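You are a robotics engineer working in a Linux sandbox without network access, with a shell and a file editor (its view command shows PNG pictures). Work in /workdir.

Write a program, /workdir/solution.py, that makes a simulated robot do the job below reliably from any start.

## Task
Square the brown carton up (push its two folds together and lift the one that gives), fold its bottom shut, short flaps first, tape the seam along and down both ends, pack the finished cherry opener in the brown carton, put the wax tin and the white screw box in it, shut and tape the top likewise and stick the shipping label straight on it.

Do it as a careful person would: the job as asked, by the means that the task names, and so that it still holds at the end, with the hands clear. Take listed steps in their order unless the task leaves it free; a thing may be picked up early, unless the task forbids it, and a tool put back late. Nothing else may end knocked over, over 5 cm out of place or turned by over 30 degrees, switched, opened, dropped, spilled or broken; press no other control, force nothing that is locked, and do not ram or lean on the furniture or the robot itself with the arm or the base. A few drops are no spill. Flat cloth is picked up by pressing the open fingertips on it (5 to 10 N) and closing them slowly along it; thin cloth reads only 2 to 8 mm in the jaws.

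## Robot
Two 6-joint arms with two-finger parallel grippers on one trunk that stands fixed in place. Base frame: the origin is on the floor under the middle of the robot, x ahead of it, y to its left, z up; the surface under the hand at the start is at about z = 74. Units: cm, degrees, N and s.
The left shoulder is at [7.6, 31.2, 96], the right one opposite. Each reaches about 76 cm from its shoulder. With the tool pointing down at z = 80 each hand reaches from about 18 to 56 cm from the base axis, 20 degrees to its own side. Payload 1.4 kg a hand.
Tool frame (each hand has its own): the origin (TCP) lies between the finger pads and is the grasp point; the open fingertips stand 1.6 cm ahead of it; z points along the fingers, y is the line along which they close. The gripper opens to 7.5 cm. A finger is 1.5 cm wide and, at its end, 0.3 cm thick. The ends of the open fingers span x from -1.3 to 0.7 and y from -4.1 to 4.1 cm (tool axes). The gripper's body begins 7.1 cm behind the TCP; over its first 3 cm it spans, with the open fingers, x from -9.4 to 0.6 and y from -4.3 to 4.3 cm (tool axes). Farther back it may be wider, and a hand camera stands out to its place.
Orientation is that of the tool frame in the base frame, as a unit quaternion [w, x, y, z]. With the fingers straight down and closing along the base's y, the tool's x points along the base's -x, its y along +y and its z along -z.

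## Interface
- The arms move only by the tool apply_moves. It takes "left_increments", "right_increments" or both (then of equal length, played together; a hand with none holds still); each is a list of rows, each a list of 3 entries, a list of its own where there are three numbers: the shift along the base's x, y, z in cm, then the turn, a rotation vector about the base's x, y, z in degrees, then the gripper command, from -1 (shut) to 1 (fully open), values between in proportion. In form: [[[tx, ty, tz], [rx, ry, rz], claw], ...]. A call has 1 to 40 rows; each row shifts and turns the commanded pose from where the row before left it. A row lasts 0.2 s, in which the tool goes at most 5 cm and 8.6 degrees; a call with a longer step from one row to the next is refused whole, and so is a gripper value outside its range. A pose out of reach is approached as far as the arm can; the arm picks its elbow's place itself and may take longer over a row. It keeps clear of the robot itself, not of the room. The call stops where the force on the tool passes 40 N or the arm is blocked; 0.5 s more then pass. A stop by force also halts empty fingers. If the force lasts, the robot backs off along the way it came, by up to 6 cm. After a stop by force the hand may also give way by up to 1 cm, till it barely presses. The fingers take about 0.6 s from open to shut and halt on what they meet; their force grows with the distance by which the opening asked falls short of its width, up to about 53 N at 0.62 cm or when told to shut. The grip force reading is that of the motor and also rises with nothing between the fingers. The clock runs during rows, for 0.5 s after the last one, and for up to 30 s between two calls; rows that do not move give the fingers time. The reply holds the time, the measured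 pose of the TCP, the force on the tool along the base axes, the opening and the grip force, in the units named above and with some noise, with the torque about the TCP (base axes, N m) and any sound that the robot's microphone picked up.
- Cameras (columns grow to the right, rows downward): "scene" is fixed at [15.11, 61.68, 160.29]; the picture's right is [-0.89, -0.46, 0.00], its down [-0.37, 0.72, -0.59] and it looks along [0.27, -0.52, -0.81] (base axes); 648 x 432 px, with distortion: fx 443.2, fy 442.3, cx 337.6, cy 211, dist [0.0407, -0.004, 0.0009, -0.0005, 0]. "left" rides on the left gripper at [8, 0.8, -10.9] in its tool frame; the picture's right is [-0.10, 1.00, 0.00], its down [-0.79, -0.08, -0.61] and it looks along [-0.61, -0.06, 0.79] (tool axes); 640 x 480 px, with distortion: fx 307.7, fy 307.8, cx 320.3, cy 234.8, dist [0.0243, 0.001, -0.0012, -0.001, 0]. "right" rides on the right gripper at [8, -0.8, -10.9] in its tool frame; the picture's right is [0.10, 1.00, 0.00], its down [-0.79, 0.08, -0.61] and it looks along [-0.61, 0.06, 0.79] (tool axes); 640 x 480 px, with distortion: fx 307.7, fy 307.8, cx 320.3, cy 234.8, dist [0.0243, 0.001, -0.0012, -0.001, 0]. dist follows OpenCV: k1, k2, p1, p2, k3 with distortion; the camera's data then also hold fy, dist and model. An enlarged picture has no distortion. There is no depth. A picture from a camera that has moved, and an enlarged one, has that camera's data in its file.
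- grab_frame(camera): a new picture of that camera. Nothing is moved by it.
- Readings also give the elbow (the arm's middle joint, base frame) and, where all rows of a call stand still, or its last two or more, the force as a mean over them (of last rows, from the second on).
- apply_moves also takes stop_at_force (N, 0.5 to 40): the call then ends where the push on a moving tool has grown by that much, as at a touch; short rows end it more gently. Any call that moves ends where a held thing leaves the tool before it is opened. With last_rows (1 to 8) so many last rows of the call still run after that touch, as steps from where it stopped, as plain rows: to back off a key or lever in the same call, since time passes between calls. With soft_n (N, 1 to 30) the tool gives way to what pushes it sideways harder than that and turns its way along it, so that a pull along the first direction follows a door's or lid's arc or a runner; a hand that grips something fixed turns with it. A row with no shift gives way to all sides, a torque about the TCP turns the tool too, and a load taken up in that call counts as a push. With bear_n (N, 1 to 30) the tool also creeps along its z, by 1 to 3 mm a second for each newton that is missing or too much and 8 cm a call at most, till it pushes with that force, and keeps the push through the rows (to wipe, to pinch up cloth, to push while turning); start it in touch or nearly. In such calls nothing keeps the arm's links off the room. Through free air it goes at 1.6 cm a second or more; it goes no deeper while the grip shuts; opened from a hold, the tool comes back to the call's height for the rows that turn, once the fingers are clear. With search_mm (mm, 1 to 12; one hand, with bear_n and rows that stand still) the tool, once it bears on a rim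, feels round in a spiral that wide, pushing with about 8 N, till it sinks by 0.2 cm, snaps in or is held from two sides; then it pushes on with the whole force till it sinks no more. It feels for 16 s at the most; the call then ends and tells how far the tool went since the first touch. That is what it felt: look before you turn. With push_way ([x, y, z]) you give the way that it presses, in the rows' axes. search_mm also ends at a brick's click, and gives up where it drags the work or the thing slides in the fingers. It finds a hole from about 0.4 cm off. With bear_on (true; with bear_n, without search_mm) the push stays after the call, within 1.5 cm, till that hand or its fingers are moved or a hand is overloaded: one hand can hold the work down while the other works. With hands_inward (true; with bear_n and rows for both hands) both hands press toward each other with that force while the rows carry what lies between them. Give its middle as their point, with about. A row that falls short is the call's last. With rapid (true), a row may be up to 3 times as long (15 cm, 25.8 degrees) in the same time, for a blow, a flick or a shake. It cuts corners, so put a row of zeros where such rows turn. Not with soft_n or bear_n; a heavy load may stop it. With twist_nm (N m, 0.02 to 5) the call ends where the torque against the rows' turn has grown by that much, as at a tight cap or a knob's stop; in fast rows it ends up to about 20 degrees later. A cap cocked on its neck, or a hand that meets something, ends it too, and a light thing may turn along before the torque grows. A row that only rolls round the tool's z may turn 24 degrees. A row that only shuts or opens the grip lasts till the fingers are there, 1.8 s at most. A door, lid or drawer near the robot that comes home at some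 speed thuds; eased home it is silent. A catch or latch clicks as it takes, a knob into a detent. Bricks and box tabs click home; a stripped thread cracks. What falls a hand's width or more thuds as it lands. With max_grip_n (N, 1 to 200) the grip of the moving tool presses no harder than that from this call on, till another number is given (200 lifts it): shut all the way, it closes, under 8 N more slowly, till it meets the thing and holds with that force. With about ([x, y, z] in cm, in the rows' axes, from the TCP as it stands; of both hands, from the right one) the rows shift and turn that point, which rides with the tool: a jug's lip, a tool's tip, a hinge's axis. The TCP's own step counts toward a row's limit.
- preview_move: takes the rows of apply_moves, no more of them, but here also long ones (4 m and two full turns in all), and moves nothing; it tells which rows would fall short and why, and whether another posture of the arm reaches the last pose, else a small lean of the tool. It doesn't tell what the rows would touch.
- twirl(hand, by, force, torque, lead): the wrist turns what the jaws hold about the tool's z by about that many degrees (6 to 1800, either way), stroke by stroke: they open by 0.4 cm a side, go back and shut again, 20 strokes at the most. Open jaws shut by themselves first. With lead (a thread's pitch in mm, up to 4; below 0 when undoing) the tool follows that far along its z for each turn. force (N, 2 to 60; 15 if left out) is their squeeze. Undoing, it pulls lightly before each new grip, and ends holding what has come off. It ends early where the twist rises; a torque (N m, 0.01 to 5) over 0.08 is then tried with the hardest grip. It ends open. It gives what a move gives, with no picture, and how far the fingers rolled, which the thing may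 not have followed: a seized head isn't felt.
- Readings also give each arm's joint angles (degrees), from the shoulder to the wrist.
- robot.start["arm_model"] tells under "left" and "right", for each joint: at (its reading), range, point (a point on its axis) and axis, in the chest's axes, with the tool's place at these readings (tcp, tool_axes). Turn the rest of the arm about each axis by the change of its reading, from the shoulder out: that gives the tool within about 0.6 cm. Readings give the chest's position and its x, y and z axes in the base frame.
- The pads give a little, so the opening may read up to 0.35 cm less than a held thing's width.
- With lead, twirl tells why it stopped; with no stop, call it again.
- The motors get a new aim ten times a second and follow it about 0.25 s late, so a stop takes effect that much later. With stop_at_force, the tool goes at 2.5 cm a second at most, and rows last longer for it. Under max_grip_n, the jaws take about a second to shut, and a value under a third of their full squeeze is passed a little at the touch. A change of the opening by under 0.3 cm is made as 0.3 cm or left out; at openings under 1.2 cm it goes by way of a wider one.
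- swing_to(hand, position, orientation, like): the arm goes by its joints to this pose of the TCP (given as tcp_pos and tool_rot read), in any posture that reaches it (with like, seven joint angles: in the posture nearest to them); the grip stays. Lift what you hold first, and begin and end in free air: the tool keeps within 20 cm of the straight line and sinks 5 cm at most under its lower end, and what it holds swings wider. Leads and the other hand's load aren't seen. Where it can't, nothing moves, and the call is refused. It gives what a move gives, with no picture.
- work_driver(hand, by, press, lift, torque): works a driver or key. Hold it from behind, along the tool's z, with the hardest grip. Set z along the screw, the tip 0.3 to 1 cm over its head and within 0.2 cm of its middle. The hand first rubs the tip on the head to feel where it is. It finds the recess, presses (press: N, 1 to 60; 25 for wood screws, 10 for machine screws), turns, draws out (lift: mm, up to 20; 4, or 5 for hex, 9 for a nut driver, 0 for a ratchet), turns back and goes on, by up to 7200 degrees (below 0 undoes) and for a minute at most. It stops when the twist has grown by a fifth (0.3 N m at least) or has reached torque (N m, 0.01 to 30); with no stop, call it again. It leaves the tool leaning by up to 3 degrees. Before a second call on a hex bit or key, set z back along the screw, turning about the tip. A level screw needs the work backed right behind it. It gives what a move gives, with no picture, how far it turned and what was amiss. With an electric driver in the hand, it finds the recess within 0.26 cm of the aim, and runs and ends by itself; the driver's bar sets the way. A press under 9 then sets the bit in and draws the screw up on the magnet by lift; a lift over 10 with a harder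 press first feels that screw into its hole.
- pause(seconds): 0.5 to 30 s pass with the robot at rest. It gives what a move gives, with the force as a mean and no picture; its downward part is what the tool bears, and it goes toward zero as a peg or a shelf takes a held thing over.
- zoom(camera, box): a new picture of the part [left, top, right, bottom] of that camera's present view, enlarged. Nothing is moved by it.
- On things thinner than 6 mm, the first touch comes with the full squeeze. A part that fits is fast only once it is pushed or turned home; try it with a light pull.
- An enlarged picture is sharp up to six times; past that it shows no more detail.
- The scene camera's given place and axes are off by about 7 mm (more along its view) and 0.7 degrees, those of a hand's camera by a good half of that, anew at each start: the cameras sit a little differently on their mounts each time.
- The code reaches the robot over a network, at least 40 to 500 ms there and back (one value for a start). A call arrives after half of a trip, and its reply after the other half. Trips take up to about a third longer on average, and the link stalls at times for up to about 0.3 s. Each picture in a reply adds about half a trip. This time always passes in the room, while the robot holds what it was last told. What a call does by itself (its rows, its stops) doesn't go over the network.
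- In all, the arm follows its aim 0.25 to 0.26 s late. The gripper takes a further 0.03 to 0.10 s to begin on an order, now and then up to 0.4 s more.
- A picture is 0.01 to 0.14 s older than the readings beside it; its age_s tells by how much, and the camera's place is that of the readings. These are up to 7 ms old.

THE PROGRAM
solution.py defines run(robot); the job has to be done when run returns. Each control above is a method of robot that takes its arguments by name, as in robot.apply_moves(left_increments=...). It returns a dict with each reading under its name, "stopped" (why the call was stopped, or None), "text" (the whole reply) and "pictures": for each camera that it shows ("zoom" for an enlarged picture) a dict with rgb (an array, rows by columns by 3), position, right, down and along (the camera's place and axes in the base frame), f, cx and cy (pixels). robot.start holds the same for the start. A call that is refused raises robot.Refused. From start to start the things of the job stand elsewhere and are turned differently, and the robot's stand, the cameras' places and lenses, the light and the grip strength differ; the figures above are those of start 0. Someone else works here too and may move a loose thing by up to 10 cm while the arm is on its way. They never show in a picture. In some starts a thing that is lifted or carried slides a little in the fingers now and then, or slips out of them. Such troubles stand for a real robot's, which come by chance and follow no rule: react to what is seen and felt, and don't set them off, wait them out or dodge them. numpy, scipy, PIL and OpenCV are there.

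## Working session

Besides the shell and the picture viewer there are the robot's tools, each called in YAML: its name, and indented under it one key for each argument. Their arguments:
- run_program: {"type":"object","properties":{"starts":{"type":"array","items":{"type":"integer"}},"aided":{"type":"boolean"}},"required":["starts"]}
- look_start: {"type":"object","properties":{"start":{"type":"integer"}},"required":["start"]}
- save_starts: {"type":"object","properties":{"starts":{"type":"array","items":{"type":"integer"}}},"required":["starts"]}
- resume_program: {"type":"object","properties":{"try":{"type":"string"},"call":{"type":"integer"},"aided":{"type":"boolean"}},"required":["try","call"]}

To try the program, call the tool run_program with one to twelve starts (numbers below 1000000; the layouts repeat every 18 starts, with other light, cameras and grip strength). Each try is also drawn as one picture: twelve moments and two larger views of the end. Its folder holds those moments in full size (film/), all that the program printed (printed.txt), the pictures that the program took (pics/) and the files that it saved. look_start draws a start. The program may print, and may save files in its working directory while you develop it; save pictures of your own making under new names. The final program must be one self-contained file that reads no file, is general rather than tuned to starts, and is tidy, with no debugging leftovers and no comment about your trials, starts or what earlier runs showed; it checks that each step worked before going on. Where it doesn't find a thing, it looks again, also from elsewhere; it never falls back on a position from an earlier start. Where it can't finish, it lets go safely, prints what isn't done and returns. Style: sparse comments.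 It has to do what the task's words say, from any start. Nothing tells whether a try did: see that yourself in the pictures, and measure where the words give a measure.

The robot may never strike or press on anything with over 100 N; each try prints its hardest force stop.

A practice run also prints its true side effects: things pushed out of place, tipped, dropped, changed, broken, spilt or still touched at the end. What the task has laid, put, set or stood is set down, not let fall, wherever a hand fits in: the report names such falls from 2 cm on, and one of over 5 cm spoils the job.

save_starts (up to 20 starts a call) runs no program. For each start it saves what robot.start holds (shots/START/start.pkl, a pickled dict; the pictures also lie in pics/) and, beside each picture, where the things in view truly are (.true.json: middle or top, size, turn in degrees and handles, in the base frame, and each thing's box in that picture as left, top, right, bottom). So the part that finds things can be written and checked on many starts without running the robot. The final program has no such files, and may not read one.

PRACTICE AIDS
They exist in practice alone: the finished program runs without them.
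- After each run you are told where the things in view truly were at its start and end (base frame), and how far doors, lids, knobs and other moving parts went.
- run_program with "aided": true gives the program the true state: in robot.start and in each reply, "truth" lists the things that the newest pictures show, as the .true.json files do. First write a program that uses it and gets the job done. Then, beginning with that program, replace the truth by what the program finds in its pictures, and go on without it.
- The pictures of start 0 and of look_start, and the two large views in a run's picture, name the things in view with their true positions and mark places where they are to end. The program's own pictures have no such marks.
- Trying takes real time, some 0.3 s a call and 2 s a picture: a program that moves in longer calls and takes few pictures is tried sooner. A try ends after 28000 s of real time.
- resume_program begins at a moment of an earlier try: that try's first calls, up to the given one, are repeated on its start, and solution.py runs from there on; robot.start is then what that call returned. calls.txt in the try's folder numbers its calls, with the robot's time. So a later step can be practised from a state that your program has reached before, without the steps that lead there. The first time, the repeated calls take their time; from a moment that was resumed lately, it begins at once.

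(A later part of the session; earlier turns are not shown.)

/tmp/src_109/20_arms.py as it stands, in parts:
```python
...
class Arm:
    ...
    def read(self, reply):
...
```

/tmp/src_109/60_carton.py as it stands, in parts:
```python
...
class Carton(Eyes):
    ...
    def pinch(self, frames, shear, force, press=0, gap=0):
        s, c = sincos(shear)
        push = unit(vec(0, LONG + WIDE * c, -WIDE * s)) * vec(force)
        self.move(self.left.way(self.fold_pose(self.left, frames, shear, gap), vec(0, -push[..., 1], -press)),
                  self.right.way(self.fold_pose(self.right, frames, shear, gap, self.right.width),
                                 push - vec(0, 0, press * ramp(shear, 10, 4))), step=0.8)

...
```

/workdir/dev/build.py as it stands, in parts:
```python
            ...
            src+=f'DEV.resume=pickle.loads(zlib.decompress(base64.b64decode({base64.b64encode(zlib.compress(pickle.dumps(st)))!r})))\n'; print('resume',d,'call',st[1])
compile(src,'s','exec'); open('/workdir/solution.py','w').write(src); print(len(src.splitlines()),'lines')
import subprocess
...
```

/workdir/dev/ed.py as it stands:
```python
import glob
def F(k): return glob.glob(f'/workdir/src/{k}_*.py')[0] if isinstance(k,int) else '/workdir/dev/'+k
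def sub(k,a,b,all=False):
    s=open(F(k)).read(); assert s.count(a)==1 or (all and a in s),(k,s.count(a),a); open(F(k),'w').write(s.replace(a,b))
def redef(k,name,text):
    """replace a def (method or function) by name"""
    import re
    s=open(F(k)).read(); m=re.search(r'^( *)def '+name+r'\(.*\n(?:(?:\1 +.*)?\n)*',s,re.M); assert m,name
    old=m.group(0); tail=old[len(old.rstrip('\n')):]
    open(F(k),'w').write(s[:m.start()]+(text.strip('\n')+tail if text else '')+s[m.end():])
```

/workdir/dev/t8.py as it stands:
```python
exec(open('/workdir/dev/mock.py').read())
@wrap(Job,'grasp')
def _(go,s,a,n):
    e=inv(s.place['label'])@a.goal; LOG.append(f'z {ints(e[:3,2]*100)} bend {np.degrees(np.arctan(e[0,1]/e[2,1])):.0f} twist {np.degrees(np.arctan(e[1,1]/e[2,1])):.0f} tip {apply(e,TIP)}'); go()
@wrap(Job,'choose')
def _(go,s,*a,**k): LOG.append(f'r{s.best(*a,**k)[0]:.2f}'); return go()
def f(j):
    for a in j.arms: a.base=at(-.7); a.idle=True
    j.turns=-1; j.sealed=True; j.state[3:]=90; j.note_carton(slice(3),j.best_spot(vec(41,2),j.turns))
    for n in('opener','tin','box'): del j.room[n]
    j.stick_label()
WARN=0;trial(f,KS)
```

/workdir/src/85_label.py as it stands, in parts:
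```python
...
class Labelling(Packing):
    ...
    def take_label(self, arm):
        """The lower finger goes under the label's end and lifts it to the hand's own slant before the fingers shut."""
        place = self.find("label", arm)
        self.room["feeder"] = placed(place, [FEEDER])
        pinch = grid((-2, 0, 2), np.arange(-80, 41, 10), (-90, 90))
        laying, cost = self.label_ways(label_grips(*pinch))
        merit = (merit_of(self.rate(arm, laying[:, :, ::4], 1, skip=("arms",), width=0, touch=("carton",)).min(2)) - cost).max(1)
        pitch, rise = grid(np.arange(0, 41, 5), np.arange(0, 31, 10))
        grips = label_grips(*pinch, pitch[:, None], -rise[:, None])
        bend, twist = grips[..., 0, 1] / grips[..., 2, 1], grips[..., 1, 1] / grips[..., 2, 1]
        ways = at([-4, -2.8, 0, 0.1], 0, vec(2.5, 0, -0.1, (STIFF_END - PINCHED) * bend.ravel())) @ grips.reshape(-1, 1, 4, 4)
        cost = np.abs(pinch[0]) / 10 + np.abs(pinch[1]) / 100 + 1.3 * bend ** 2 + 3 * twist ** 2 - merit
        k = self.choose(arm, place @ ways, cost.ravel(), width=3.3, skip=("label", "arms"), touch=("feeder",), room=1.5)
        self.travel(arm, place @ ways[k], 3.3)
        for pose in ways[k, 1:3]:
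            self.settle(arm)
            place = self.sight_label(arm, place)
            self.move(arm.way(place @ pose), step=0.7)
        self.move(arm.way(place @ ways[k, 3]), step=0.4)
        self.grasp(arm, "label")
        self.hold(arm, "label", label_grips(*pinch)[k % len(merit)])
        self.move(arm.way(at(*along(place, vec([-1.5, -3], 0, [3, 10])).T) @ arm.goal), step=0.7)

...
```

```bash
cd /workdir; python3 - <<'E'
exec(open('/workdir/dev/ed.py').read())
sub(85,'''        cost = np.abs(pinch[0]) / 10 + np.abs(pinch[1]) / 100 + 1.3 * bend ** 2 + 3 * twist ** 2 - merit
''','''        edge_on = grips[..., 2, 2] > -0.3  # from a level hand the camera cannot make the label out
        cost = np.abs(pinch[0]) / 10 + np.abs(pinch[1]) / 100 + 1.3 * bend ** 2 + 3 * twist ** 2 + edge_on - merit
''')
E
dev/both dev/t8.py
```

```text
0 r0.96 z 87 0 -50 bend 30 twist 0 tip [-4.   0.   8.7] r1.00 | 87s cpu1
1 r1.00 z 81 -34 -48 bend 29 twist -4 tip [-4.   2.   8.6] | 91s cpu1
2 r1.00 z 85 -17 -49 bend 30 twist -2 tip [-4.  -0.   8.6] | 89s cpu1
3 r0.48 z 50 -69 -52 bend 27 twist -21 tip [-4.   0.   8.5] r1.00 | 88s cpu1
4 r1.00 z 74 -49 -45 bend 29 twist -6 tip [-4.  -0.   8.6] | 88s cpu1
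5 r0.73 z 85 15 -50 bend 30 twist 6 tip [-4.   0.   8.6] r1.00 | 89s cpu1
6 r0.99 z 81 -34 -48 bend 29 twist -4 tip [-4.   2.   8.6] r1.00 | 88s cpu1
7 r1.00 z 74 -49 -45 bend 29 twist -6 tip [-4.  -0.   8.6] | 91s cpu1
8 r0.95 z 85 -17 -49 bend 30 twist 0 tip [-4.   0.   8.7] r1.00 | 91s cpu1
9 r1.00 z 82 0 -57 bend 35 twist 0 tip [-4.   2.   8.9] | 88s cpu1
10 r0.98 z 81 -17 -57 bend 35 twist -1 tip [-4.   0.   8.9] r1.00 | 87s cpu1
11 r0.95 z 87 0 -50 bend 30 twist 0 tip [-4.   0.   8.7] r1.00 | 86s cpu1
12 r1.00 z 74 -49 -45 bend 29 twist -6 tip [-4.  -0.   8.6] | 90s cpu1
13 r1.00 z 74 -49 -45 bend 29 twist -6 tip [-4.  -0.   8.6] | 88s cpu1
14 r0.82 z 81 -34 -48 bend 29 twist -4 tip [-4.   2.   8.6] r1.00 | 87s cpu1
15 r0.20 z 65 -60 -46 bend 26 twist -14 tip [-4.  -2.   8.5] r1.00 | 87s cpu1
16 r0.95 z 65 -63 -42 bend 28 twist -7 tip [-4.  -0.   8.5] r1.00 | 87s cpu1
17 r1.00 z 74 -49 -45 bend 29 twist -6 tip [-4.  -0.   8.6] | 87s cpu1
```

```bash
cd /workdir; python3 dev/build.py final; python3 -m pyflakes solution.py 2>&1 | head; python3 -m pycodestyle --max-line-length=150 solution.py 2>&1 | head; python3 - <<'E'
import ast,re,collections
s=open('/workdir/solution.py').read(); T=ast.parse(s)
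words=collections.Counter(re.findall(r'[A-Za-z_]\w*',s))
names=set()
for n in ast.walk(T):
    if isinstance(n,(ast.FunctionDef,ast.ClassDef)): names.add(n.name)
    if isinstance(n,ast.Name) and isinstance(n.ctx,ast.Store): names.add(n.id)
    if isinstance(n,ast.Attribute) and isinstance(n.ctx,ast.Store): names.add(n.attr)
    if isinstance(n,ast.alias): names.add(n.asname or n.name)
print('once:',[n for n in names if words[n]<2])
for f in ast.walk(T):
    if isinstance(f,ast.FunctionDef):
        loads={n.id for n in ast.walk(f) if isinstance(n,ast.Name) and isinstance(n.ctx,ast.Load)}
        st={n.id for n in ast.walk(f) if isinstance(n,ast.Name) and isinstance(n.ctx,ast.Store)}|{a.arg for a in f.args.args}
        u=st-loads-{'_','self'}
        if u: print(f.name,u)
L=s.split('\n')
print('long',collections.Counter(len(l)//10*10 for l in L if len(l)>120))
print([i for i in range(len(L)-2) if not(L[i] or L[i+1] or L[i+2])])
print([ (i,L[i-2:i]) for i,l in enumerate(L) if l.startswith('# ---') and (L[i-1] or L[i-2])])
for l in L:
    if '#' in l and not l.startswith('# ---'): print(l[l.index('#'):])
E
```

```text
2130 lines
python3.13: No module named pyflakes
python3.13: No module named pycodestyle
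once: ['run']
cherry {'bright'}
green {'bright'}
blue {'bright'}
orange {'bright'}
lemon {'bright'}
long Counter({120: 54, 130: 28, 140: 6, 150: 1})
[1026]
[]
# degrees per N m
# flex behind the motors, as a share of their own
# a hand that ends a call much farther from its command, and reads little force, counts as blocked
# Balls (x, y, z, radius) that cover the links, by the link's number.
# the arm whirls round if this nears the shoulder's axis
# The gun lying on its side plate: the roller stands on the origin, the handle points toward -x.
# what the plate leaves in sight of the roll
# A dropped gun may point either way, and rest on its plate, its roller, its open side or its roll.
# looks: solids by colour; mark: what is searched for first, and at which height; bulk: what the arms keep off.
# Varied postures of the right arm that face the table; the left arm takes their mirror images.
# pictures are older than the readings, so let the arm come to rest
# it fell, perhaps across something
# by quarter turns: bottom up, lying, upright
# with one fingertip on the table, this opening sets the other level with the raised fold
# a shut flap shows hardly any rim
# the crease gives all at once, so push no harder than it takes to keep it going
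# For each thing: the widths where it is held, the grip, its weight, the centre of that, and balls that cover it.
# The gun goes from the table to the right hand, to the left hand, and the other way round to the right hand again.
# Stations of one strip, up an end wall and along the seam: outward from the middle, and upward from the hinges.
# held by its very end, the gun must hang
# flat places on the opener, clear of where the short flaps swing
# the opening that fits between the opener's bracket and its thumb nuts
# from a level hand the camera cannot make the label out
# the last three: a picture showed nothing to fit
```

```bash
cd /workdir; python3 - <<'E'
import glob
fs=sorted(glob.glob('src/*.py'))
for i,f in enumerate(fs):
    s=open(f).read().strip('\n')
    open(f,'w').write(('\n\n' if i else '')+s+'\n')
E
python3 dev/build.py final; cp -r src /tmp/src_110; cp solution.py /tmp/final_110.py; python3 - <<'E'
L=open('/workdir/solution.py').read().split('\n')
print([i for i in range(len(L)-2) if not(L[i] or L[i+1] or L[i+2])])
E
grep -n "open(\|pickle\|print(\|DEV" solution.py
```

```text
2129 lines
[]
2080:                print(f"Stopped: {trouble}. Not done: " + "; ".join(name for name, _ in steps[k:]) + ".")
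```

run_program:
  starts: [234,236,238,241,243,245,246,248,249,251]

```text
start 234: the program ran to its end; ended at 1566 s after 749 calls; force stops 0; side effects: none; picture: runs/110_start234/film.png
truly, at the start (base frame, cm): brown carton middle [45.0, -1.6, 74.2], turned -88.0 degrees; finished cherry opener middle [47.4, 23.9, 76.0], turned 175.0 degrees; brown carton inside top [39.5, -1.8, 82.6], turned -88.0 degrees; wax tin middle [67.5, 18.0, 75.1], turned 78.0 degrees; white screw box middle [69.8, 29.1, 75.0], turned -77.0 degrees; shipping label middle [68.4, -42.1, 81.5], turned -106.0 degrees; brown carton back bottom flap middle [35.4, -18.5, 75.1], turned to 0.0 degrees (shut 90.0, open 0.0); brown carton front bottom flap middle [34.7, -2.0, 74.2], turned to 0.0 degrees (shut 90.0, open 0.0); brown carton left bottom flap middle [34.8, 4.7, 74.9], turned to 0.0 degrees (shut 90.0, open 0.0); brown carton back wall middle [45.6, -18.1, 75.1], turned to 178.0 degrees (shut 90.0, open 0.0); brown carton left wall middle [44.7, 5.1, 74.9], turned to 2.0 degrees (shut 90.0, open 0.0); brown carton left top flap middle [54.6, 5.5, 74.9], turned to 0.0 degrees (shut 90.0, open 0.0); brown carton back top flap middle [55.9, -17.7, 75.1], turned to 0.0 degrees (shut 90.0, open 0.0); brown carton front top flap middle [55.2, -1.2, 74.2], turned to 0.0 degrees (shut 90.0, open 0.0); wax rag middle [58.5, 54.3, 90.1], its own corners [[47.7, 64.8, 90.1], [47.8, 44.1, 90.1], [68.7, 44.1, 90.1], [68.6, 64.9, 90.1]], 100% lying open; blue tape gun middle [45.4, -47.6, 76.9], turned 10.0 degrees
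truly, at the end (base frame, cm): brown carton middle [49.8, 3.7, 80.2], turned -82.0 degrees; shipping label middle [45.4, 3.4, 86.5], turned 8.0 degrees; brown carton right top flap middle [42.9, -8.2, 85.6], turned to 94.7 degrees (shut 90.0, open 0.0); brown carton left top flap middle [39.8, 13.6, 85.5], turned to 96.3 degrees (shut 90.0, open 0.0); brown carton right wall middle [43.4, -12.4, 80.2], turned to 90.8 degrees (shut 90.0, open 0.0); brown carton left wall middle [39.3, 17.7, 80.2], turned to 90.8 degrees (shut 90.0, open 0.0); wax rag middle [58.5, 54.3, 90.1], its own corners [[47.7, 64.8, 90.1], [47.8, 44.1, 90.1], [68.7, 44.1, 90.1], [68.6, 64.9, 90.1]], 100% lying open; brown carton back top flap middle [37.2, 2.2, 86.3], turned to 90.1 degrees (shut 90.0, open 0.0); brown carton front top flap middle [45.6, 3.1, 86.3], turned to 90.5 degrees (shut 90.0, open 0.0); blue tape gun middle [46.9, -47.2, 76.9], turned 9.0 degrees
truly, parts that move: brown carton back bottom flap turns from 90 (shut) to 0 (open) degrees: 0 at the start, 0 to 90.6 on the way, 90 at the end; brown carton front bottom flap turns from 90 (shut) to 0 (open) degrees: 0 at the start, 0 to 90.5 on the way, 90 at the end; brown carton left bottom flap turns from 90 (shut) to 0 (open) degrees: 0 at the start, 0 to 160.9 on the way, 89.7 at the end; brown carton back wall turns from 90 (shut) to 0 (open) degrees: 178 at the start, 46.3 to 178 on the way, 89.2 at the end; brown carton left wall turns from 90 (shut) to 0 (open) degrees: 2 at the start, 2 to 133.7 on the way, 90.8 at the end; brown carton left top flap turns from 90 (shut) to 0 (open) degrees: 0 at the start, 0 to 160.3 on the way, 96.3 at the end; brown carton back top flap turns from 90 (shut) to 0 (open) degrees: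 0 at the start, 0 to 90.5 on the way, 90.1 at the end; brown carton front top flap turns from 90 (shut) to 0 (open) degrees: 0 at the start, -1.4 to 90.6 on the way, 90.5 at the end

start 236: the program ran to its end; ended at 1677 s after 736 calls; force stops 0; side effects: none; picture: runs/110_start236/film.png
truly, at the start (base frame, cm): brown carton middle [46.1, 2.9, 74.2], turned -97.0 degrees; finished cherry opener middle [41.7, 31.9, 76.0], turned -177.0 degrees; brown carton inside top [40.7, 3.6, 82.6], turned -97.0 degrees; wax tin middle [60.8, 27.0, 75.1], turned -13.0 degrees; white screw box middle [72.6, 36.7, 75.0], turned -45.0 degrees; shipping label middle [76.4, -35.1, 81.5], turned -105.0 degrees; brown carton back bottom flap middle [33.8, -12.1, 75.1], turned to 0.0 degrees (shut 90.0, open 0.0); brown carton back wall middle [44.0, -13.5, 75.1], turned to 178.0 degrees (shut 90.0, open 0.0); brown carton front bottom flap middle [36.0, 4.2, 74.2], turned to 0.0 degrees (shut 90.0, open 0.0); brown carton left bottom flap middle [37.2, 10.9, 74.9], turned to 0.0 degrees (shut 90.0, open 0.0); brown carton back top flap middle [54.2, -14.8, 75.1], turned to 0.0 degrees (shut 90.0, open 0.0); brown carton left wall middle [47.0, 9.6, 74.9], turned to 2.0 degrees (shut 90.0, open 0.0); brown carton front top flap middle [56.3, 1.5, 74.2], turned to 0.0 degrees (shut 90.0, open 0.0); brown carton left top flap middle [56.8, 8.3, 74.9], turned to 0.0 degrees (shut 90.0, open 0.0); blue tape gun middle [45.4, -37.6, 76.9], turned 10.0 degrees; leaflet middle [72.7, -3.4, 87.3], turned -91.0 degrees
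truly, at the end (base frame, cm): brown carton middle [50.4, 4.0, 80.2], turned -91.0 degrees; shipping label middle [46.0, 4.1, 86.5], turned 0.0 degrees; brown carton left top flap middle [42.1, 14.9, 85.4], turned to 96.7 degrees (shut 90.0, open 0.0); brown carton right top flap middle [41.8, -7.1, 85.3], turned to 98.6 degrees (shut 90.0, open 0.0); brown carton left wall middle [42.1, 19.1, 80.2], turned to 88.8 degrees (shut 90.0, open 0.0); brown carton right wall middle [41.8, -11.3, 80.2], turned to 88.8 degrees (shut 90.0, open 0.0); blue tape gun middle [44.9, -38.1, 76.9], turned 9.0 degrees; brown carton back top flap middle [37.7, 3.8, 86.3], turned to 90.3 degrees (shut 90.0, open 0.0); brown carton front top flap middle [46.2, 4.0, 86.3], turned to 90.5 degrees (shut 90.0, open 0.0)
truly, parts that move: brown carton back bottom flap turns from 90 (shut) to 0 (open) degrees: 0 at the start, 0 to 90.7 on the way, 90 at the end; brown carton back wall turns from 90 (shut) to 0 (open) degrees: 178 at the start, 45 to 178 on the way, 91.2 at the end; brown carton front bottom flap turns from 90 (shut) to 0 (open) degrees: 0 at the start, 0 to 90.6 on the way, 90 at the end; brown carton left bottom flap turns from 90 (shut) to 0 (open) degrees: 0 at the start, 0 to 160.3 on the way, 89.7 at the end; brown carton back top flap turns from 90 (shut) to 0 (open) degrees: 0 at the start, -0.8 to 90.6 on the way, 90.3 at the end; brown carton left wall turns from 90 (shut) to 0 (open) degrees: 2 at the start, 2 to 135 on the way, 88.8 at the end; brown carton front top flap turns from 90 (shut) to 0 (open) degrees: 0 at the start, -2.5 to 90.6 on the way, 90.5 at the end; brown carton left top flap turns from 90 (shut) to 0 (open) degrees: 0 at the start, -0.2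 to 160.3 on the way, 96.7 at the end

start 238: the program ran to its end; ended at 1546 s after 702 calls; force stops 0; side effects: none; picture: runs/110_start238/film.png
truly, at the start (base frame, cm): brown carton middle [34.5, -2.8, 74.2], turned -90.0 degrees; finished cherry opener middle [34.0, 24.0, 76.0], turned 180.0 degrees; brown carton inside top [29.0, -2.8, 82.6], turned -90.0 degrees; wax tin middle [63.1, 22.3, 75.1], turned -179.0 degrees; white screw box middle [62.8, 30.7, 75.0], turned -32.0 degrees; shipping label middle [59.5, -44.0, 81.5], turned -90.0 degrees; brown carton front bottom flap middle [24.2, -2.8, 74.2], turned to 0.0 degrees (shut 90.0, open 0.0); brown carton left bottom flap middle [24.6, 4.0, 74.9], turned to 0.0 degrees (shut 90.0, open 0.0); brown carton back bottom flap middle [24.2, -19.2, 75.1], turned to 0.0 degrees (shut 90.0, open 0.0); brown carton left wall middle [34.5, 4.0, 74.9], turned to 2.0 degrees (shut 90.0, open 0.0); brown carton back wall middle [34.5, -19.2, 75.1], turned to 178.0 degrees (shut 90.0, open 0.0); brown carton front top flap middle [44.8, -2.8, 74.2], turned to 0.0 degrees (shut 90.0, open 0.0); brown carton left top flap middle [44.4, 4.0, 74.9], turned to 0.0 degrees (shut 90.0, open 0.0); brown carton back top flap middle [44.8, -19.2, 75.1], turned to 0.0 degrees (shut 90.0, open 0.0); wax rag middle [48.5, 54.3, 90.1], its own corners [[37.7, 64.8, 90.1], [37.8, 44.1, 90.1], [58.7, 44.1, 90.1], [58.6, 64.9, 90.1]], 100% lying open; leaflet middle [67.9, -12.0, 87.3], turned -90.0 degrees
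truly, at the end (base frame, cm): brown carton middle [50.7, 0.7, 80.2], turned -84.0 degrees; shipping label middle [46.6, 0.8, 86.5], turned 4.0 degrees; wax rag middle [48.5, 54.3, 90.1], its own corners [[37.7, 64.8, 90.1], [37.8, 44.1, 90.1], [58.7, 44.1, 90.1], [58.6, 64.9, 90.1]], 100% lying open; brown carton right top flap middle [43.5, -10.9, 85.6], turned to 94.8 degrees (shut 90.0, open 0.0); brown carton left top flap middle [41.0, 11.0, 85.5], turned to 96.0 degrees (shut 90.0, open 0.0); brown carton right wall middle [43.8, -15.1, 80.2], turned to 91.1 degrees (shut 90.0, open 0.0); brown carton left wall middle [40.7, 15.1, 80.2], turned to 91.1 degrees (shut 90.0, open 0.0); brown carton back top flap middle [38.0, -0.3, 86.3], turned to 90.1 degrees (shut 90.0, open 0.0); blue tape gun middle [35.1, -45.0, 76.9], turned 10.0 degrees; brown carton front top flap middle [46.5, 0.3, 86.3], turned to 90.5 degrees (shut 90.0, open 0.0)
truly, parts that move: brown carton front bottom flap turns from 90 (shut) to 0 (open) degrees: 0 at the start, 0 to 90.6 on the way, 90 at the end; brown carton left bottom flap turns from 90 (shut) to 0 (open) degrees: 0 at the start, 0 to 161.2 on the way, 89.7 at the end; brown carton back bottom flap turns from 90 (shut) to 0 (open) degrees: 0 at the start, 0 to 90.6 on the way, 90 at the end; brown carton left wall turns from 90 (shut) to 0 (open) degrees: 2 at the start, 2 to 135 on the way, 91.1 at the end; brown carton back wall turns from 90 (shut) to 0 (open) degrees: 178 at the start, 45 to 178 on the way, 88.9 at the end; brown carton front top flap turns from 90 (shut) to 0 (open) degrees: 0 at the start, -1.7 to 90.6 on the way, 90.5 at the end; brown carton left top flap turns from 90 (shut) to 0 (open) degrees: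 0 at the start, 0 to 159.7 on the way, 96 at the end; brown carton back top flap turns from 90 (shut) to 0 (open) degrees: 0 at the start, -0.3 to 90.5 on the way, 90.1 at the end

start 241: the program ran to its end; ended at 1956 s after 886 calls; force stops 0; side effects: none; picture: runs/110_start241/film.png
truly, at the start (base frame, cm): brown carton middle [34.5, 2.2, 74.2], turned -90.0 degrees; finished cherry opener middle [41.8, 31.8, 76.0], turned -2.0 degrees; brown carton inside top [29.0, 2.2, 82.6], turned -90.0 degrees; wax tin middle [61.6, 25.1, 75.1], turned -37.0 degrees; white screw box middle [54.1, -5.9, 75.0], turned 114.0 degrees; shipping label middle [59.5, -39.0, 81.5], turned -90.0 degrees; brown carton back wall middle [34.5, -14.2, 75.1], turned to 178.0 degrees (shut 90.0, open 0.0); brown carton back bottom flap middle [24.2, -14.2, 75.1], turned to 0.0 degrees (shut 90.0, open 0.0); brown carton back top flap middle [44.8, -14.2, 75.1], turned to 0.0 degrees (shut 90.0, open 0.0); wax rag middle [48.5, 59.3, 90.1], its own corners [[37.7, 69.8, 90.1], [37.8, 49.1, 90.1], [58.7, 49.1, 90.1], [58.6, 69.9, 90.1]], 100% lying open; brown carton front bottom flap middle [24.2, 2.2, 74.2], turned to 0.0 degrees (shut 90.0, open 0.0); brown carton front top flap middle [44.8, 2.2, 74.2], turned to 0.0 degrees (shut 90.0, open 0.0); brown carton left wall middle [34.5, 9.0, 74.9], turned to 2.0 degrees (shut 90.0, open 0.0); brown carton left bottom flap middle [24.6, 9.0, 74.9], turned to 0.0 degrees (shut 90.0, open 0.0); brown carton left top flap middle [44.4, 9.0, 74.9], turned to 0.0 degrees (shut 90.0, open 0.0); blue tape gun middle [35.4, -42.6, 76.9], turned 10.0 degrees
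truly, at the end (base frame, cm): brown carton middle [51.1, 4.4, 80.2], turned -89.0 degrees; shipping label middle [46.4, 4.6, 86.5], turned -3.0 degrees; brown carton left top flap middle [42.4, 15.4, 85.6], turned to 94.2 degrees (shut 90.0, open 0.0); brown carton right top flap middle [42.8, -6.6, 85.9], turned to 90.1 degrees (shut 90.0, open 0.0); wax rag middle [48.5, 59.3, 90.1], its own corners [[37.7, 69.8, 90.1], [37.8, 49.1, 90.1], [58.7, 49.1, 90.1], [58.6, 69.9, 90.1]], 100% lying open; brown carton left wall middle [42.4, 19.5, 80.2], turned to 90.5 degrees (shut 90.0, open 0.0); blue tape gun middle [34.5, -41.9, 76.9], turned 10.0 degrees; brown carton right wall middle [42.9, -10.8, 80.2], turned to 90.5 degrees (shut 90.0, open 0.0); brown carton back top flap middle [38.4, 4.4, 86.3], turned to 90.1 degrees (shut 90.0, open 0.0)
truly, parts that move: brown carton back wall turns from 90 (shut) to 0 (open) degrees: 178 at the start, 47.7 to 178 on the way, 89.5 at the end; brown carton back bottom flap turns from 90 (shut) to 0 (open) degrees: 0 at the start, 0 to 90.6 on the way, 90 at the end; brown carton back top flap turns from 90 (shut) to 0 (open) degrees: 0 at the start, -0.2 to 90.4 on the way, 90.1 at the end; brown carton front bottom flap turns from 90 (shut) to 0 (open) degrees: 0 at the start, 0 to 90.6 on the way, 90 at the end; brown carton front top flap turns from 90 (shut) to 0 (open) degrees: 0 at the start, -2.5 to 90.4 on the way, 90.3 at the end; brown carton left wall turns from 90 (shut) to 0 (open) degrees: 2 at the start, 2 to 132.3 on the way, 90.5 at the end; brown carton left bottom flap turns from 90 (shut) to 0 (open) degrees: 0 at the start, 0 to 157.3 on the way, 89.7 at the end; brown carton left top flap turns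 from 90 (shut) to 0 (open) degrees: 0 at the start, 0 to 156.8 on the way, 94.2 at the end

start 243: the program ran to its end; ended at 1668 s after 708 calls; force stops 0; side effects: none; picture: runs/110_start243/film.png
truly, at the start (base frame, cm): brown carton middle [39.5, 12.2, 74.2], turned -90.0 degrees; finished cherry opener middle [39.0, 39.0, 76.0], turned 180.0 degrees; brown carton inside top [34.0, 12.2, 82.6], turned -90.0 degrees; wax tin middle [60.0, 28.4, 75.1], turned 12.0 degrees; white screw box middle [68.7, 40.5, 75.0], turned -148.0 degrees; shipping label middle [64.5, -29.0, 81.5], turned -90.0 degrees; brown carton back bottom flap middle [29.2, -4.2, 75.1], turned to 0.0 degrees (shut 90.0, open 0.0); brown carton back wall middle [39.5, -4.2, 75.1], turned to 178.0 degrees (shut 90.0, open 0.0); brown carton front bottom flap middle [29.2, 12.2, 74.2], turned to 0.0 degrees (shut 90.0, open 0.0); brown carton left bottom flap middle [29.6, 19.0, 74.9], turned to 0.0 degrees (shut 90.0, open 0.0); brown carton left wall middle [39.5, 19.0, 74.9], turned to 2.0 degrees (shut 90.0, open 0.0); brown carton back top flap middle [49.8, -4.2, 75.1], turned to 0.0 degrees (shut 90.0, open 0.0); brown carton front top flap middle [49.8, 12.2, 74.2], turned to 0.0 degrees (shut 90.0, open 0.0); brown carton left top flap middle [49.4, 19.0, 74.9], turned to 0.0 degrees (shut 90.0, open 0.0); blue tape gun middle [40.4, -32.6, 76.9], turned 10.0 degrees
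truly, at the end (base frame, cm): brown carton middle [50.7, 4.8, 80.2], turned -90.0 degrees; shipping label middle [46.5, 4.7, 86.5], turned -1.0 degrees; brown carton left top flap middle [42.2, 15.6, 85.6], turned to 94.7 degrees (shut 90.0, open 0.0); brown carton right top flap middle [42.2, -6.4, 85.6], turned to 94.1 degrees (shut 90.0, open 0.0); blue tape gun middle [40.4, -32.7, 76.9], turned 10.0 degrees; brown carton left wall middle [42.2, 19.8, 80.2], turned to 89.1 degrees (shut 90.0, open 0.0); brown carton back top flap middle [38.0, 4.5, 86.3], turned to 90.2 degrees (shut 90.0, open 0.0); brown carton front top flap middle [46.5, 4.8, 86.3], turned to 90.5 degrees (shut 90.0, open 0.0)
truly, parts that move: brown carton back bottom flap turns from 90 (shut) to 0 (open) degrees: 0 at the start, 0 to 90.7 on the way, 90 at the end; brown carton back wall turns from 90 (shut) to 0 (open) degrees: 178 at the start, 45.1 to 178 on the way, 90.9 at the end; brown carton front bottom flap turns from 90 (shut) to 0 (open) degrees: 0 at the start, 0 to 90.6 on the way, 90 at the end; brown carton left bottom flap turns from 90 (shut) to 0 (open) degrees: 0 at the start, 0 to 159.9 on the way, 89.7 at the end; brown carton left wall turns from 90 (shut) to 0 (open) degrees: 2 at the start, 2 to 134.9 on the way, 89.1 at the end; brown carton back top flap turns from 90 (shut) to 0 (open) degrees: 0 at the start, 0 to 90.5 on the way, 90.2 at the end; brown carton front top flap turns from 90 (shut) to 0 (open) degrees: 0 at the start, -2.1 to 90.6 on the way, 90.5 at the end; brown carton left top flap turns from 90 (shut) to 0 (open) degrees: 0 at the start, 0 to 156.1 on the way, 94.7 at the end

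start 245: the program ran to its end; ended at 1442 s after 682 calls; force stops 0; side effects: none; picture: runs/110_start245/film.png
truly, at the start (base frame, cm): brown carton middle [38.0, 2.8, 74.2], turned -77.0 degrees; finished cherry opener middle [45.6, 29.6, 76.0], turned 179.0 degrees; brown carton inside top [32.7, 1.6, 82.6], turned -77.0 degrees; wax tin middle [67.1, 32.2, 75.1], turned 132.0 degrees; white screw box middle [65.5, 16.7, 75.0], turned -1.0 degrees; shipping label middle [76.8, -39.0, 81.5], turned -85.0 degrees; brown carton front bottom flap middle [28.0, 0.5, 74.2], turned to 0.0 degrees (shut 90.0, open 0.0); brown carton back bottom flap middle [31.7, -15.5, 75.1], turned to 0.0 degrees (shut 90.0, open 0.0); brown carton left bottom flap middle [26.9, 7.2, 74.9], turned to 0.0 degrees (shut 90.0, open 0.0); brown carton back wall middle [41.7, -13.2, 75.1], turned to 178.0 degrees (shut 90.0, open 0.0); brown carton left wall middle [36.5, 9.4, 74.9], turned to 2.0 degrees (shut 90.0, open 0.0); wax rag middle [58.5, 59.3, 90.1], its own corners [[47.7, 69.8, 90.1], [47.8, 49.1, 90.1], [68.7, 49.1, 90.1], [68.6, 69.9, 90.1]], 100% lying open; brown carton front top flap middle [48.0, 5.1, 74.2], turned to 0.0 degrees (shut 90.0, open 0.0); brown carton back top flap middle [51.7, -11.0, 75.1], turned to 0.0 degrees (shut 90.0, open 0.0); brown carton left top flap middle [46.1, 11.6, 74.9], turned to 0.0 degrees (shut 90.0, open 0.0); top tool cabinet drawer middle [55.9, 85.0, 79.1], slid to 0.0 (shut 0.0, open 37.5)
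truly, at the end (base frame, cm): brown carton middle [49.9, 2.6, 80.2], turned -89.0 degrees; shipping label middle [45.4, 2.9, 86.5], turned 0.0 degrees; brown carton left top flap middle [41.1, 13.8, 85.5], turned to 96.0 degrees (shut 90.0, open 0.0); brown carton right top flap middle [41.7, -8.2, 85.5], turned to 96.1 degrees (shut 90.0, open 0.0); brown carton left wall middle [41.2, 18.0, 80.2], turned to 91.9 degrees (shut 90.0, open 0.0); brown carton right wall middle [41.6, -12.4, 80.2], turned to 91.9 degrees (shut 90.0, open 0.0); brown carton back top flap middle [37.2, 3.0, 86.3], turned to 90.1 degrees (shut 90.0, open 0.0); blue tape gun middle [46.2, -42.6, 76.9], turned 9.0 degrees; wax rag middle [58.5, 59.3, 90.1], its own corners [[47.7, 69.8, 90.1], [47.8, 49.1, 90.1], [68.7, 49.1, 90.1], [68.6, 69.9, 90.1]], 100% lying open
truly, parts that move: brown carton front bottom flap turns from 90 (shut) to 0 (open) degrees: 0 at the start, 0 to 90.5 on the way, 90 at the end; brown carton back bottom flap turns from 90 (shut) to 0 (open) degrees: 0 at the start, 0 to 90.7 on the way, 90 at the end; brown carton left bottom flap turns from 90 (shut) to 0 (open) degrees: 0 at the start, 0 to 161.5 on the way, 89.7 at the end; brown carton back wall turns from 90 (shut) to 0 (open) degrees: 178 at the start, 45.1 to 178 on the way, 88.1 at the end; brown carton left wall turns from 90 (shut) to 0 (open) degrees: 2 at the start, 2 to 134.9 on the way, 91.9 at the end; brown carton front top flap turns from 90 (shut) to 0 (open) degrees: 0 at the start, -1.7 to 90.5 on the way, 90.4 at the end; brown carton back top flap turns from 90 (shut) to 0 (open) degrees: 0 at the start, 0 to 90.5 on the way, 90.1 at the end; brown carton left top flap turns from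 90 (shut) to 0 (open) degrees: 0 at the start, 0 to 159.7 on the way, 96 at the end

start 246: the program ran to its end; ended at 1698 s after 703 calls; force stops 0; side effects: none; picture: runs/110_start246/film.png
truly, at the start (base frame, cm): brown carton middle [34.5, 7.2, 74.2], turned -90.0 degrees; finished cherry opener middle [34.0, 34.0, 76.0], turned 180.0 degrees; brown carton inside top [29.0, 7.2, 82.6], turned -90.0 degrees; wax tin middle [61.3, 23.8, 75.1], turned 100.0 degrees; white screw box middle [62.1, 38.3, 75.0], turned -37.0 degrees; shipping label middle [59.5, -34.0, 81.5], turned -90.0 degrees; brown carton back bottom flap middle [24.2, -9.2, 75.1], turned to 0.0 degrees (shut 90.0, open 0.0); brown carton left wall middle [34.5, 14.0, 74.9], turned to 2.0 degrees (shut 90.0, open 0.0); brown carton back wall middle [34.5, -9.2, 75.1], turned to 178.0 degrees (shut 90.0, open 0.0); brown carton left bottom flap middle [24.6, 14.0, 74.9], turned to 0.0 degrees (shut 90.0, open 0.0); brown carton front bottom flap middle [24.2, 7.2, 74.2], turned to 0.0 degrees (shut 90.0, open 0.0); brown carton left top flap middle [44.4, 14.0, 74.9], turned to 0.0 degrees (shut 90.0, open 0.0); brown carton back top flap middle [44.8, -9.2, 75.1], turned to 0.0 degrees (shut 90.0, open 0.0); brown carton front top flap middle [44.8, 7.2, 74.2], turned to 0.0 degrees (shut 90.0, open 0.0); blue tape gun middle [35.4, -37.6, 76.9], turned 10.0 degrees; leaflet middle [67.9, -2.0, 87.3], turned -90.0 degrees
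truly, at the end (base frame, cm): brown carton middle [50.2, 4.4, 80.2], turned -90.0 degrees; shipping label middle [45.9, 4.5, 86.5], turned 0.0 degrees; brown carton left top flap middle [41.8, 15.4, 85.3], turned to 98.3 degrees (shut 90.0, open 0.0); brown carton right top flap middle [41.8, -6.7, 85.4], turned to 96.9 degrees (shut 90.0, open 0.0); brown carton left wall middle [41.7, 19.5, 80.2], turned to 89.6 degrees (shut 90.0, open 0.0); blue tape gun middle [35.2, -37.9, 76.9], turned 9.0 degrees; wax rag middle [48.5, 64.3, 90.1], its own corners [[37.7, 74.8, 90.1], [37.8, 54.1, 90.1], [58.7, 54.1, 90.1], [58.6, 74.9, 90.1]], 100% lying open; brown carton back top flap middle [37.5, 4.3, 86.3], turned to 90.3 degrees (shut 90.0, open 0.0)
truly, parts that move: brown carton back bottom flap turns from 90 (shut) to 0 (open) degrees: 0 at the start, 0 to 90.7 on the way, 90 at the end; brown carton left wall turns from 90 (shut) to 0 (open) degrees: 2 at the start, 2 to 134.4 on the way, 89.6 at the end; brown carton back wall turns from 90 (shut) to 0 (open) degrees: 178 at the start, 45.6 to 178 on the way, 90.4 at the end; brown carton left bottom flap turns from 90 (shut) to 0 (open) degrees: 0 at the start, 0 to 160.3 on the way, 89.7 at the end; brown carton front bottom flap turns from 90 (shut) to 0 (open) degrees: 0 at the start, 0 to 90.6 on the way, 90 at the end; brown carton left top flap turns from 90 (shut) to 0 (open) degrees: 0 at the start, 0 to 162.8 on the way, 98.3 at the end; brown carton back top flap turns from 90 (shut) to 0 (open) degrees: 0 at the start, 0 to 90.7 on the way, 90.3 at the end; brown carton front top flap turns from 90 (shut) to 0 (open) degrees: 0 at the start, -2.1 to 90.8 on the way, 90.7 at the end

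start 248: the program ran to its end; ended at 1568 s after 699 calls; force stops 0; side effects: none; picture: runs/110_start248/film.png
truly, at the start (base frame, cm): brown carton middle [35.8, 0.5, 74.2], turned -96.0 degrees; finished cherry opener middle [40.0, 30.8, 76.0], turned 174.0 degrees; brown carton inside top [30.3, 1.1, 82.6], turned -96.0 degrees; wax tin middle [60.0, 28.8, 75.1], turned -141.0 degrees; white screw box middle [63.5, 18.6, 75.0], turned 111.0 degrees; shipping label middle [63.3, -39.1, 81.5], turned -77.0 degrees; brown carton back wall middle [34.0, -15.9, 75.1], turned to 178.0 degrees (shut 90.0, open 0.0); brown carton back bottom flap middle [23.8, -14.8, 75.1], turned to 0.0 degrees (shut 90.0, open 0.0); wax rag middle [53.5, 59.3, 90.1], its own corners [[42.7, 69.8, 90.1], [42.8, 49.1, 90.1], [63.7, 49.1, 90.1], [63.6, 69.9, 90.1]], 100% lying open; brown carton back top flap middle [44.1, -17.0, 75.1], turned to 0.0 degrees (shut 90.0, open 0.0); brown carton front bottom flap middle [25.6, 1.6, 74.2], turned to 0.0 degrees (shut 90.0, open 0.0); brown carton front top flap middle [46.0, -0.6, 74.2], turned to 0.0 degrees (shut 90.0, open 0.0); brown carton left wall middle [36.5, 7.2, 74.9], turned to 2.0 degrees (shut 90.0, open 0.0); brown carton left bottom flap middle [26.7, 8.3, 74.9], turned to 0.0 degrees (shut 90.0, open 0.0); brown carton left top flap middle [46.3, 6.1, 74.9], turned to 0.0 degrees (shut 90.0, open 0.0); blue tape gun middle [40.4, -42.6, 76.9], turned 10.0 degrees
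truly, at the end (base frame, cm): brown carton middle [50.2, 2.3, 80.2], turned -92.0 degrees; shipping label middle [45.7, 2.7, 86.5], turned -4.0 degrees; brown carton left top flap middle [42.0, 13.7, 85.5], turned to 96.0 degrees (shut 90.0, open 0.0); brown carton right top flap middle [41.5, -8.3, 85.2], turned to 99.5 degrees (shut 90.0, open 0.0); brown carton left wall middle [42.2, 17.9, 80.2], turned to 90.8 degrees (shut 90.0, open 0.0); wax rag middle [53.5, 59.3, 90.1], its own corners [[42.7, 69.8, 90.1], [42.8, 49.1, 90.1], [63.7, 49.1, 90.1], [63.6, 69.9, 90.1]], 100% lying open; brown carton right wall middle [41.3, -12.5, 80.2], turned to 90.8 degrees (shut 90.0, open 0.0); blue tape gun middle [41.7, -42.9, 76.9], turned 10.0 degrees; brown carton back top flap middle [37.5, 3.0, 86.3], turned to 90.3 degrees (shut 90.0, open 0.0); brown carton front top flap middle [46.0, 2.5, 86.3], turned to 90.7 degrees (shut 90.0, open 0.0)
truly, parts that move: brown carton back wall turns from 90 (shut) to 0 (open) degrees: 178 at the start, 45.5 to 178 on the way, 89.2 at the end; brown carton back bottom flap turns from 90 (shut) to 0 (open) degrees: 0 at the start, 0 to 90.6 on the way, 90 at the end; brown carton back top flap turns from 90 (shut) to 0 (open) degrees: 0 at the start, 0 to 90.6 on the way, 90.3 at the end; brown carton front bottom flap turns from 90 (shut) to 0 (open) degrees: 0 at the start, 0 to 90.6 on the way, 90 at the end; brown carton front top flap turns from 90 (shut) to 0 (open) degrees: 0 at the start, -1.4 to 90.7 on the way, 90.7 at the end; brown carton left wall turns from 90 (shut) to 0 (open) degrees: 2 at the start, 2 to 134.5 on the way, 90.8 at the end; brown carton left bottom flap turns from 90 (shut) to 0 (open) degrees: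 0 at the start, -1 to 161 on the way, 89.7 at the end; brown carton left top flap turns from 90 (shut) to 0 (open) degrees: 0 at the start, 0 to 159.6 on the way, 96 at the end

start 249: the program ran to its end; ended at 1741 s after 717 calls; force stops 0; side effects: none; picture: runs/110_start249/film.png
truly, at the start (base frame, cm): brown carton middle [42.2, 10.0, 74.2], turned -89.0 degrees; finished cherry opener middle [44.9, 41.8, 76.0], turned 179.0 degrees; brown carton inside top [36.7, 9.9, 82.6], turned -89.0 degrees; wax tin middle [69.3, 33.3, 75.1], turned 88.0 degrees; white screw box middle [73.8, 41.4, 75.0], turned -51.0 degrees; shipping label middle [69.2, -32.8, 81.5], turned -74.0 degrees; brown carton back bottom flap middle [32.2, -6.6, 75.1], turned to 0.0 degrees (shut 90.0, open 0.0); brown carton front bottom flap middle [31.9, 9.8, 74.2], turned to 0.0 degrees (shut 90.0, open 0.0); brown carton back wall middle [42.4, -6.5, 75.1], turned to 178.0 degrees (shut 90.0, open 0.0); brown carton left bottom flap middle [32.3, 16.6, 74.9], turned to 0.0 degrees (shut 90.0, open 0.0); brown carton left wall middle [42.1, 16.7, 74.9], turned to 2.0 degrees (shut 90.0, open 0.0); brown carton back top flap middle [52.7, -6.4, 75.1], turned to 0.0 degrees (shut 90.0, open 0.0); brown carton front top flap middle [52.5, 10.1, 74.2], turned to 0.0 degrees (shut 90.0, open 0.0); brown carton left top flap middle [52.0, 16.9, 74.9], turned to 0.0 degrees (shut 90.0, open 0.0); blue tape gun middle [45.4, -32.6, 76.9], turned 10.0 degrees
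truly, at the end (base frame, cm): brown carton middle [50.5, 1.7, 80.2], turned -92.0 degrees; shipping label middle [46.4, 1.8, 86.5], turned -3.0 degrees; brown carton left top flap middle [42.5, 12.8, 85.4], turned to 97.2 degrees (shut 90.0, open 0.0); brown carton right top flap middle [41.6, -9.2, 85.5], turned to 95.1 degrees (shut 90.0, open 0.0); brown carton left wall middle [42.6, 17.0, 80.2], turned to 88.6 degrees (shut 90.0, open 0.0); blue tape gun middle [46.4, -32.9, 76.9], turned 9.0 degrees; brown carton back top flap middle [37.8, 1.8, 86.3], turned to 90.2 degrees (shut 90.0, open 0.0)
truly, parts that move: brown carton back bottom flap turns from 90 (shut) to 0 (open) degrees: 0 at the start, 0 to 90.5 on the way, 90 at the end; brown carton front bottom flap turns from 90 (shut) to 0 (open) degrees: 0 at the start, 0 to 90.5 on the way, 90 at the end; brown carton back wall turns from 90 (shut) to 0 (open) degrees: 178 at the start, 45 to 178 on the way, 91.4 at the end; brown carton left bottom flap turns from 90 (shut) to 0 (open) degrees: 0 at the start, 0 to 159 on the way, 89.7 at the end; brown carton left wall turns from 90 (shut) to 0 (open) degrees: 2 at the start, 2 to 135 on the way, 88.6 at the end; brown carton back top flap turns from 90 (shut) to 0 (open) degrees: 0 at the start, 0 to 90.5 on the way, 90.2 at the end; brown carton front top flap turns from 90 (shut) to 0 (open) degrees: 0 at the start, -2.4 to 90.6 on the way, 90.5 at the end; brown carton left top flap turns from 90 (shut) to 0 (open) degrees: 0 at the start, 0 to 161 on the way, 97.2 at the end

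start 251: the program ran to its end; ended at 1605 s after 702 calls; force stops 0; side effects: none; picture: runs/110_start251/film.png
truly, at the start (base frame, cm): brown carton middle [39.5, 2.2, 74.2], turned -90.0 degrees; finished cherry opener middle [39.0, 29.0, 76.0], turned 180.0 degrees; brown carton inside top [34.0, 2.2, 82.6], turned -90.0 degrees; wax tin middle [58.8, 35.8, 75.1], turned -170.0 degrees; white screw box middle [69.3, 25.4, 75.0], turned 140.0 degrees; shipping label middle [64.5, -39.0, 81.5], turned -90.0 degrees; brown carton back bottom flap middle [29.2, -14.2, 75.1], turned to 0.0 degrees (shut 90.0, open 0.0); brown carton back wall middle [39.5, -14.2, 75.1], turned to 178.0 degrees (shut 90.0, open 0.0); brown carton front bottom flap middle [29.2, 2.2, 74.2], turned to 0.0 degrees (shut 90.0, open 0.0); brown carton left bottom flap middle [29.6, 9.0, 74.9], turned to 0.0 degrees (shut 90.0, open 0.0); brown carton left wall middle [39.5, 9.0, 74.9], turned to 2.0 degrees (shut 90.0, open 0.0); brown carton back top flap middle [49.8, -14.2, 75.1], turned to 0.0 degrees (shut 90.0, open 0.0); brown carton front top flap middle [49.8, 2.2, 74.2], turned to 0.0 degrees (shut 90.0, open 0.0); brown carton left top flap middle [49.4, 9.0, 74.9], turned to 0.0 degrees (shut 90.0, open 0.0); blue tape gun middle [40.4, -42.6, 76.9], turned 10.0 degrees; leaflet middle [72.9, -7.0, 87.3], turned -90.0 degrees
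truly, at the end (base frame, cm): brown carton middle [49.5, 4.0, 80.2], turned -89.0 degrees; shipping label middle [45.4, 3.9, 86.5], turned 0.0 degrees; brown carton left top flap middle [40.7, 15.0, 85.3], turned to 97.9 degrees (shut 90.0, open 0.0); brown carton right top flap middle [41.5, -7.1, 85.4], turned to 97.4 degrees (shut 90.0, open 0.0); brown carton left wall middle [40.7, 19.1, 80.2], turned to 91.2 degrees (shut 90.0, open 0.0); wax rag middle [53.5, 59.3, 90.1], its own corners [[42.7, 69.8, 90.1], [42.8, 49.1, 90.1], [63.7, 49.1, 90.1], [63.6, 69.9, 90.1]], 100% lying open; brown carton right wall middle [41.5, -11.2, 80.2], turned to 91.2 degrees (shut 90.0, open 0.0); blue tape gun middle [40.2, -41.9, 76.9], turned 10.0 degrees; brown carton back top flap middle [36.8, 4.0, 86.3], turned to 90.2 degrees (shut 90.0, open 0.0)
truly, parts that move: brown carton back bottom flap turns from 90 (shut) to 0 (open) degrees: 0 at the start, 0 to 90.5 on the way, 90 at the end; brown carton back wall turns from 90 (shut) to 0 (open) degrees: 178 at the start, 45.1 to 178 on the way, 88.8 at the end; brown carton front bottom flap turns from 90 (shut) to 0 (open) degrees: 0 at the start, 0 to 90.6 on the way, 90 at the end; brown carton left bottom flap turns from 90 (shut) to 0 (open) degrees: 0 at the start, 0 to 161.2 on the way, 89.7 at the end; brown carton left wall turns from 90 (shut) to 0 (open) degrees: 2 at the start, 2 to 134.9 on the way, 91.2 at the end; brown carton back top flap turns from 90 (shut) to 0 (open) degrees: 0 at the start, -0.2 to 90.6 on the way, 90.2 at the end; brown carton front top flap turns from 90 (shut) to 0 (open) degrees: 0 at the start, -1.4 to 90.6 on the way, 90.5 at the end; brown carton left top flap turns from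 90 (shut) to 0 (open) degrees: 0 at the start, 0 to 162.7 on the way, 97.9 at the end
```

```bash
cd /workdir; wc -c runs/110_*/printed.txt; ls runs/110_start234; ls runs/110_start234/pics | tr '\n' ' ' | sed 's/[0-9]*_[a-z]*.json //g'; echo; ls runs/110_start234/film; head -5 runs/110_start234/calls.txt; cat dev/ends.py; grep -c . runs/110_*/calls.txt
```

```text
0 runs/110_start234/printed.txt
0 runs/110_start236/printed.txt
0 runs/110_start238/printed.txt
0 runs/110_start241/printed.txt
0 runs/110_start243/printed.txt
0 runs/110_start245/printed.txt
0 runs/110_start246/printed.txt
0 runs/110_start248/printed.txt
0 runs/110_start249/printed.txt
0 runs/110_start251/printed.txt
0 total
calls.txt
film
film.png
pics
printed.txt
solution.py
000_left.png 000_right.png 000_scene.png 005_left.png 007_left.png 010_left.png 012_left.png 015_left.png 017_left.png 020_left.png 022_left.png 026_right.png 029_right.png 031_right.png 034_right.png 036_right.png 039_right.png 041_right.png 044_right.png 049_left.png 051_right.png 055_left.png 056_right.png 064_left.png 067_right.png 070_left.png 071_right.png 084_left.png 086_right.png 088_left.png 091_right.png 095_left.png 096_right.png 100_left.png 103_right.png 106_left.png 107_right.png 114_left.png 116_right.png 118_left.png 120_right.png 124_left.png 125_right.png 129_left.png 131_right.png 135_left.png 136_right.png 143_left.png 145_right.png 147_left.png 150_right.png 153_left.png 154_right.png 176_left.png 178_right.png 182_left.png 183_right.png 202_left.png 205_right.png 207_left.png 209_right.png 211_left.png 213_right.png 215_right.png 226_left.png 237_right.png 239_right.png 242_right.png 244_right.png 269_right.png 279_left.png 281_left.png 283_left.png 285_left.png 313_left.png 323_right.png 341_right.png 343_left.png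 345_right.png 347_left.png 349_right.png 351_left.png 353_right.png 357_left.png 358_right.png 362_left.png 364_right.png 367_left.png 368_right.png 374_left.png 376_right.png 379_left.png 380_right.png 385_left.png 387_right.png 390_left.png 392_right.png 395_left.png 396_right.png 400_left.png 402_right.png 404_left.png 406_left.png 417_right.png 419_right.png 420_left.png 437_left.png 439_left.png 441_left.png 455_left.png 466_right.png 469_right.png 481_left.png 483_left.png 485_left.png 500_left.png 509_right.png 511_right.png 524_left.png 526_left.png 528_right.png 532_left.png 533_right.png 537_left.png 539_right.png 542_left.png 543_right.png 549_left.png 551_right.png 553_left.png 555_right.png 558_left.png 559_right.png 579_left.png 581_right.png 584_left.png 585_right.png 602_left.png 604_right.png 606_left.png 608_right.png 610_left.png 612_right.png 615_left.png 616_right.png 621_left.png 623_right.png 625_right.png 636_left.png 647_right.png 649_right.png 651_right.png 654_right.png 683_right.png 695_left.png 697_left.png 699_left.png 701_left.png 731_left.png 741_right.png 756_right.png 758_left.png 760_right.png 762_left.png 764_right.png 766_left.png 768_right.png 770_right.png 773_right.png 776_right.png 784_left.png 807_right.png 
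00_0s.png
01_52s.png
02_97s.png
03_171s.png
04_247s.png
05_386s.png
06_534s.png
07_777s.png
08_907s.png
09_1118s.png
10_1310s.png
11_1566s.png
1 2.4 s apply_moves
2 4.8 s apply_moves
3 7.7 s apply_moves
4 8.0 s grab_frame
5 11.3 s apply_moves
"""ends.py run: for each start the last view of the label and the two end views of each tape check"""
exec(open('/workdir/dev/lib.py').read())
r=sys.argv[1]; ims=[]
for d in sorted(glob.glob(f'/workdir/runs/{int(r):03d}_start*'))[int(sys.argv[2]):int(sys.argv[3])]:
    s=d.split('start')[1]; T=open(d+'/printed.txt').read()
    for k in (5,12,13):
        part=T.split(f'== {k} ')[1].split('== ')[0]; j=restore(r,s,k+1)
        c=int(re.findall(r'#(\d+) (?:tape|label)',part)[-1]); S=[x for x,n in shots(r,s,0,c)]
        for x in (S[-1:] if k==13 else S[-4:-2]):
            v=view_at(j,r,s,x); im=crop(v,j.room['carton'],1.05,320,over=[]).copy(); cv2.putText(im,f'{s} {k}',(4,18),0,.6,(255,0,0),2); ims.append(im)
mont(ims,5,320)
runs/110_start234/calls.txt:749
runs/110_start236/calls.txt:736
runs/110_start238/calls.txt:702
runs/110_start241/calls.txt:886
runs/110_start243/calls.txt:708
runs/110_start245/calls.txt:682
runs/110_start246/calls.txt:703
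runs/110_start248/calls.txt:699
runs/110_start249/calls.txt:717
runs/110_start251/calls.txt:702
```

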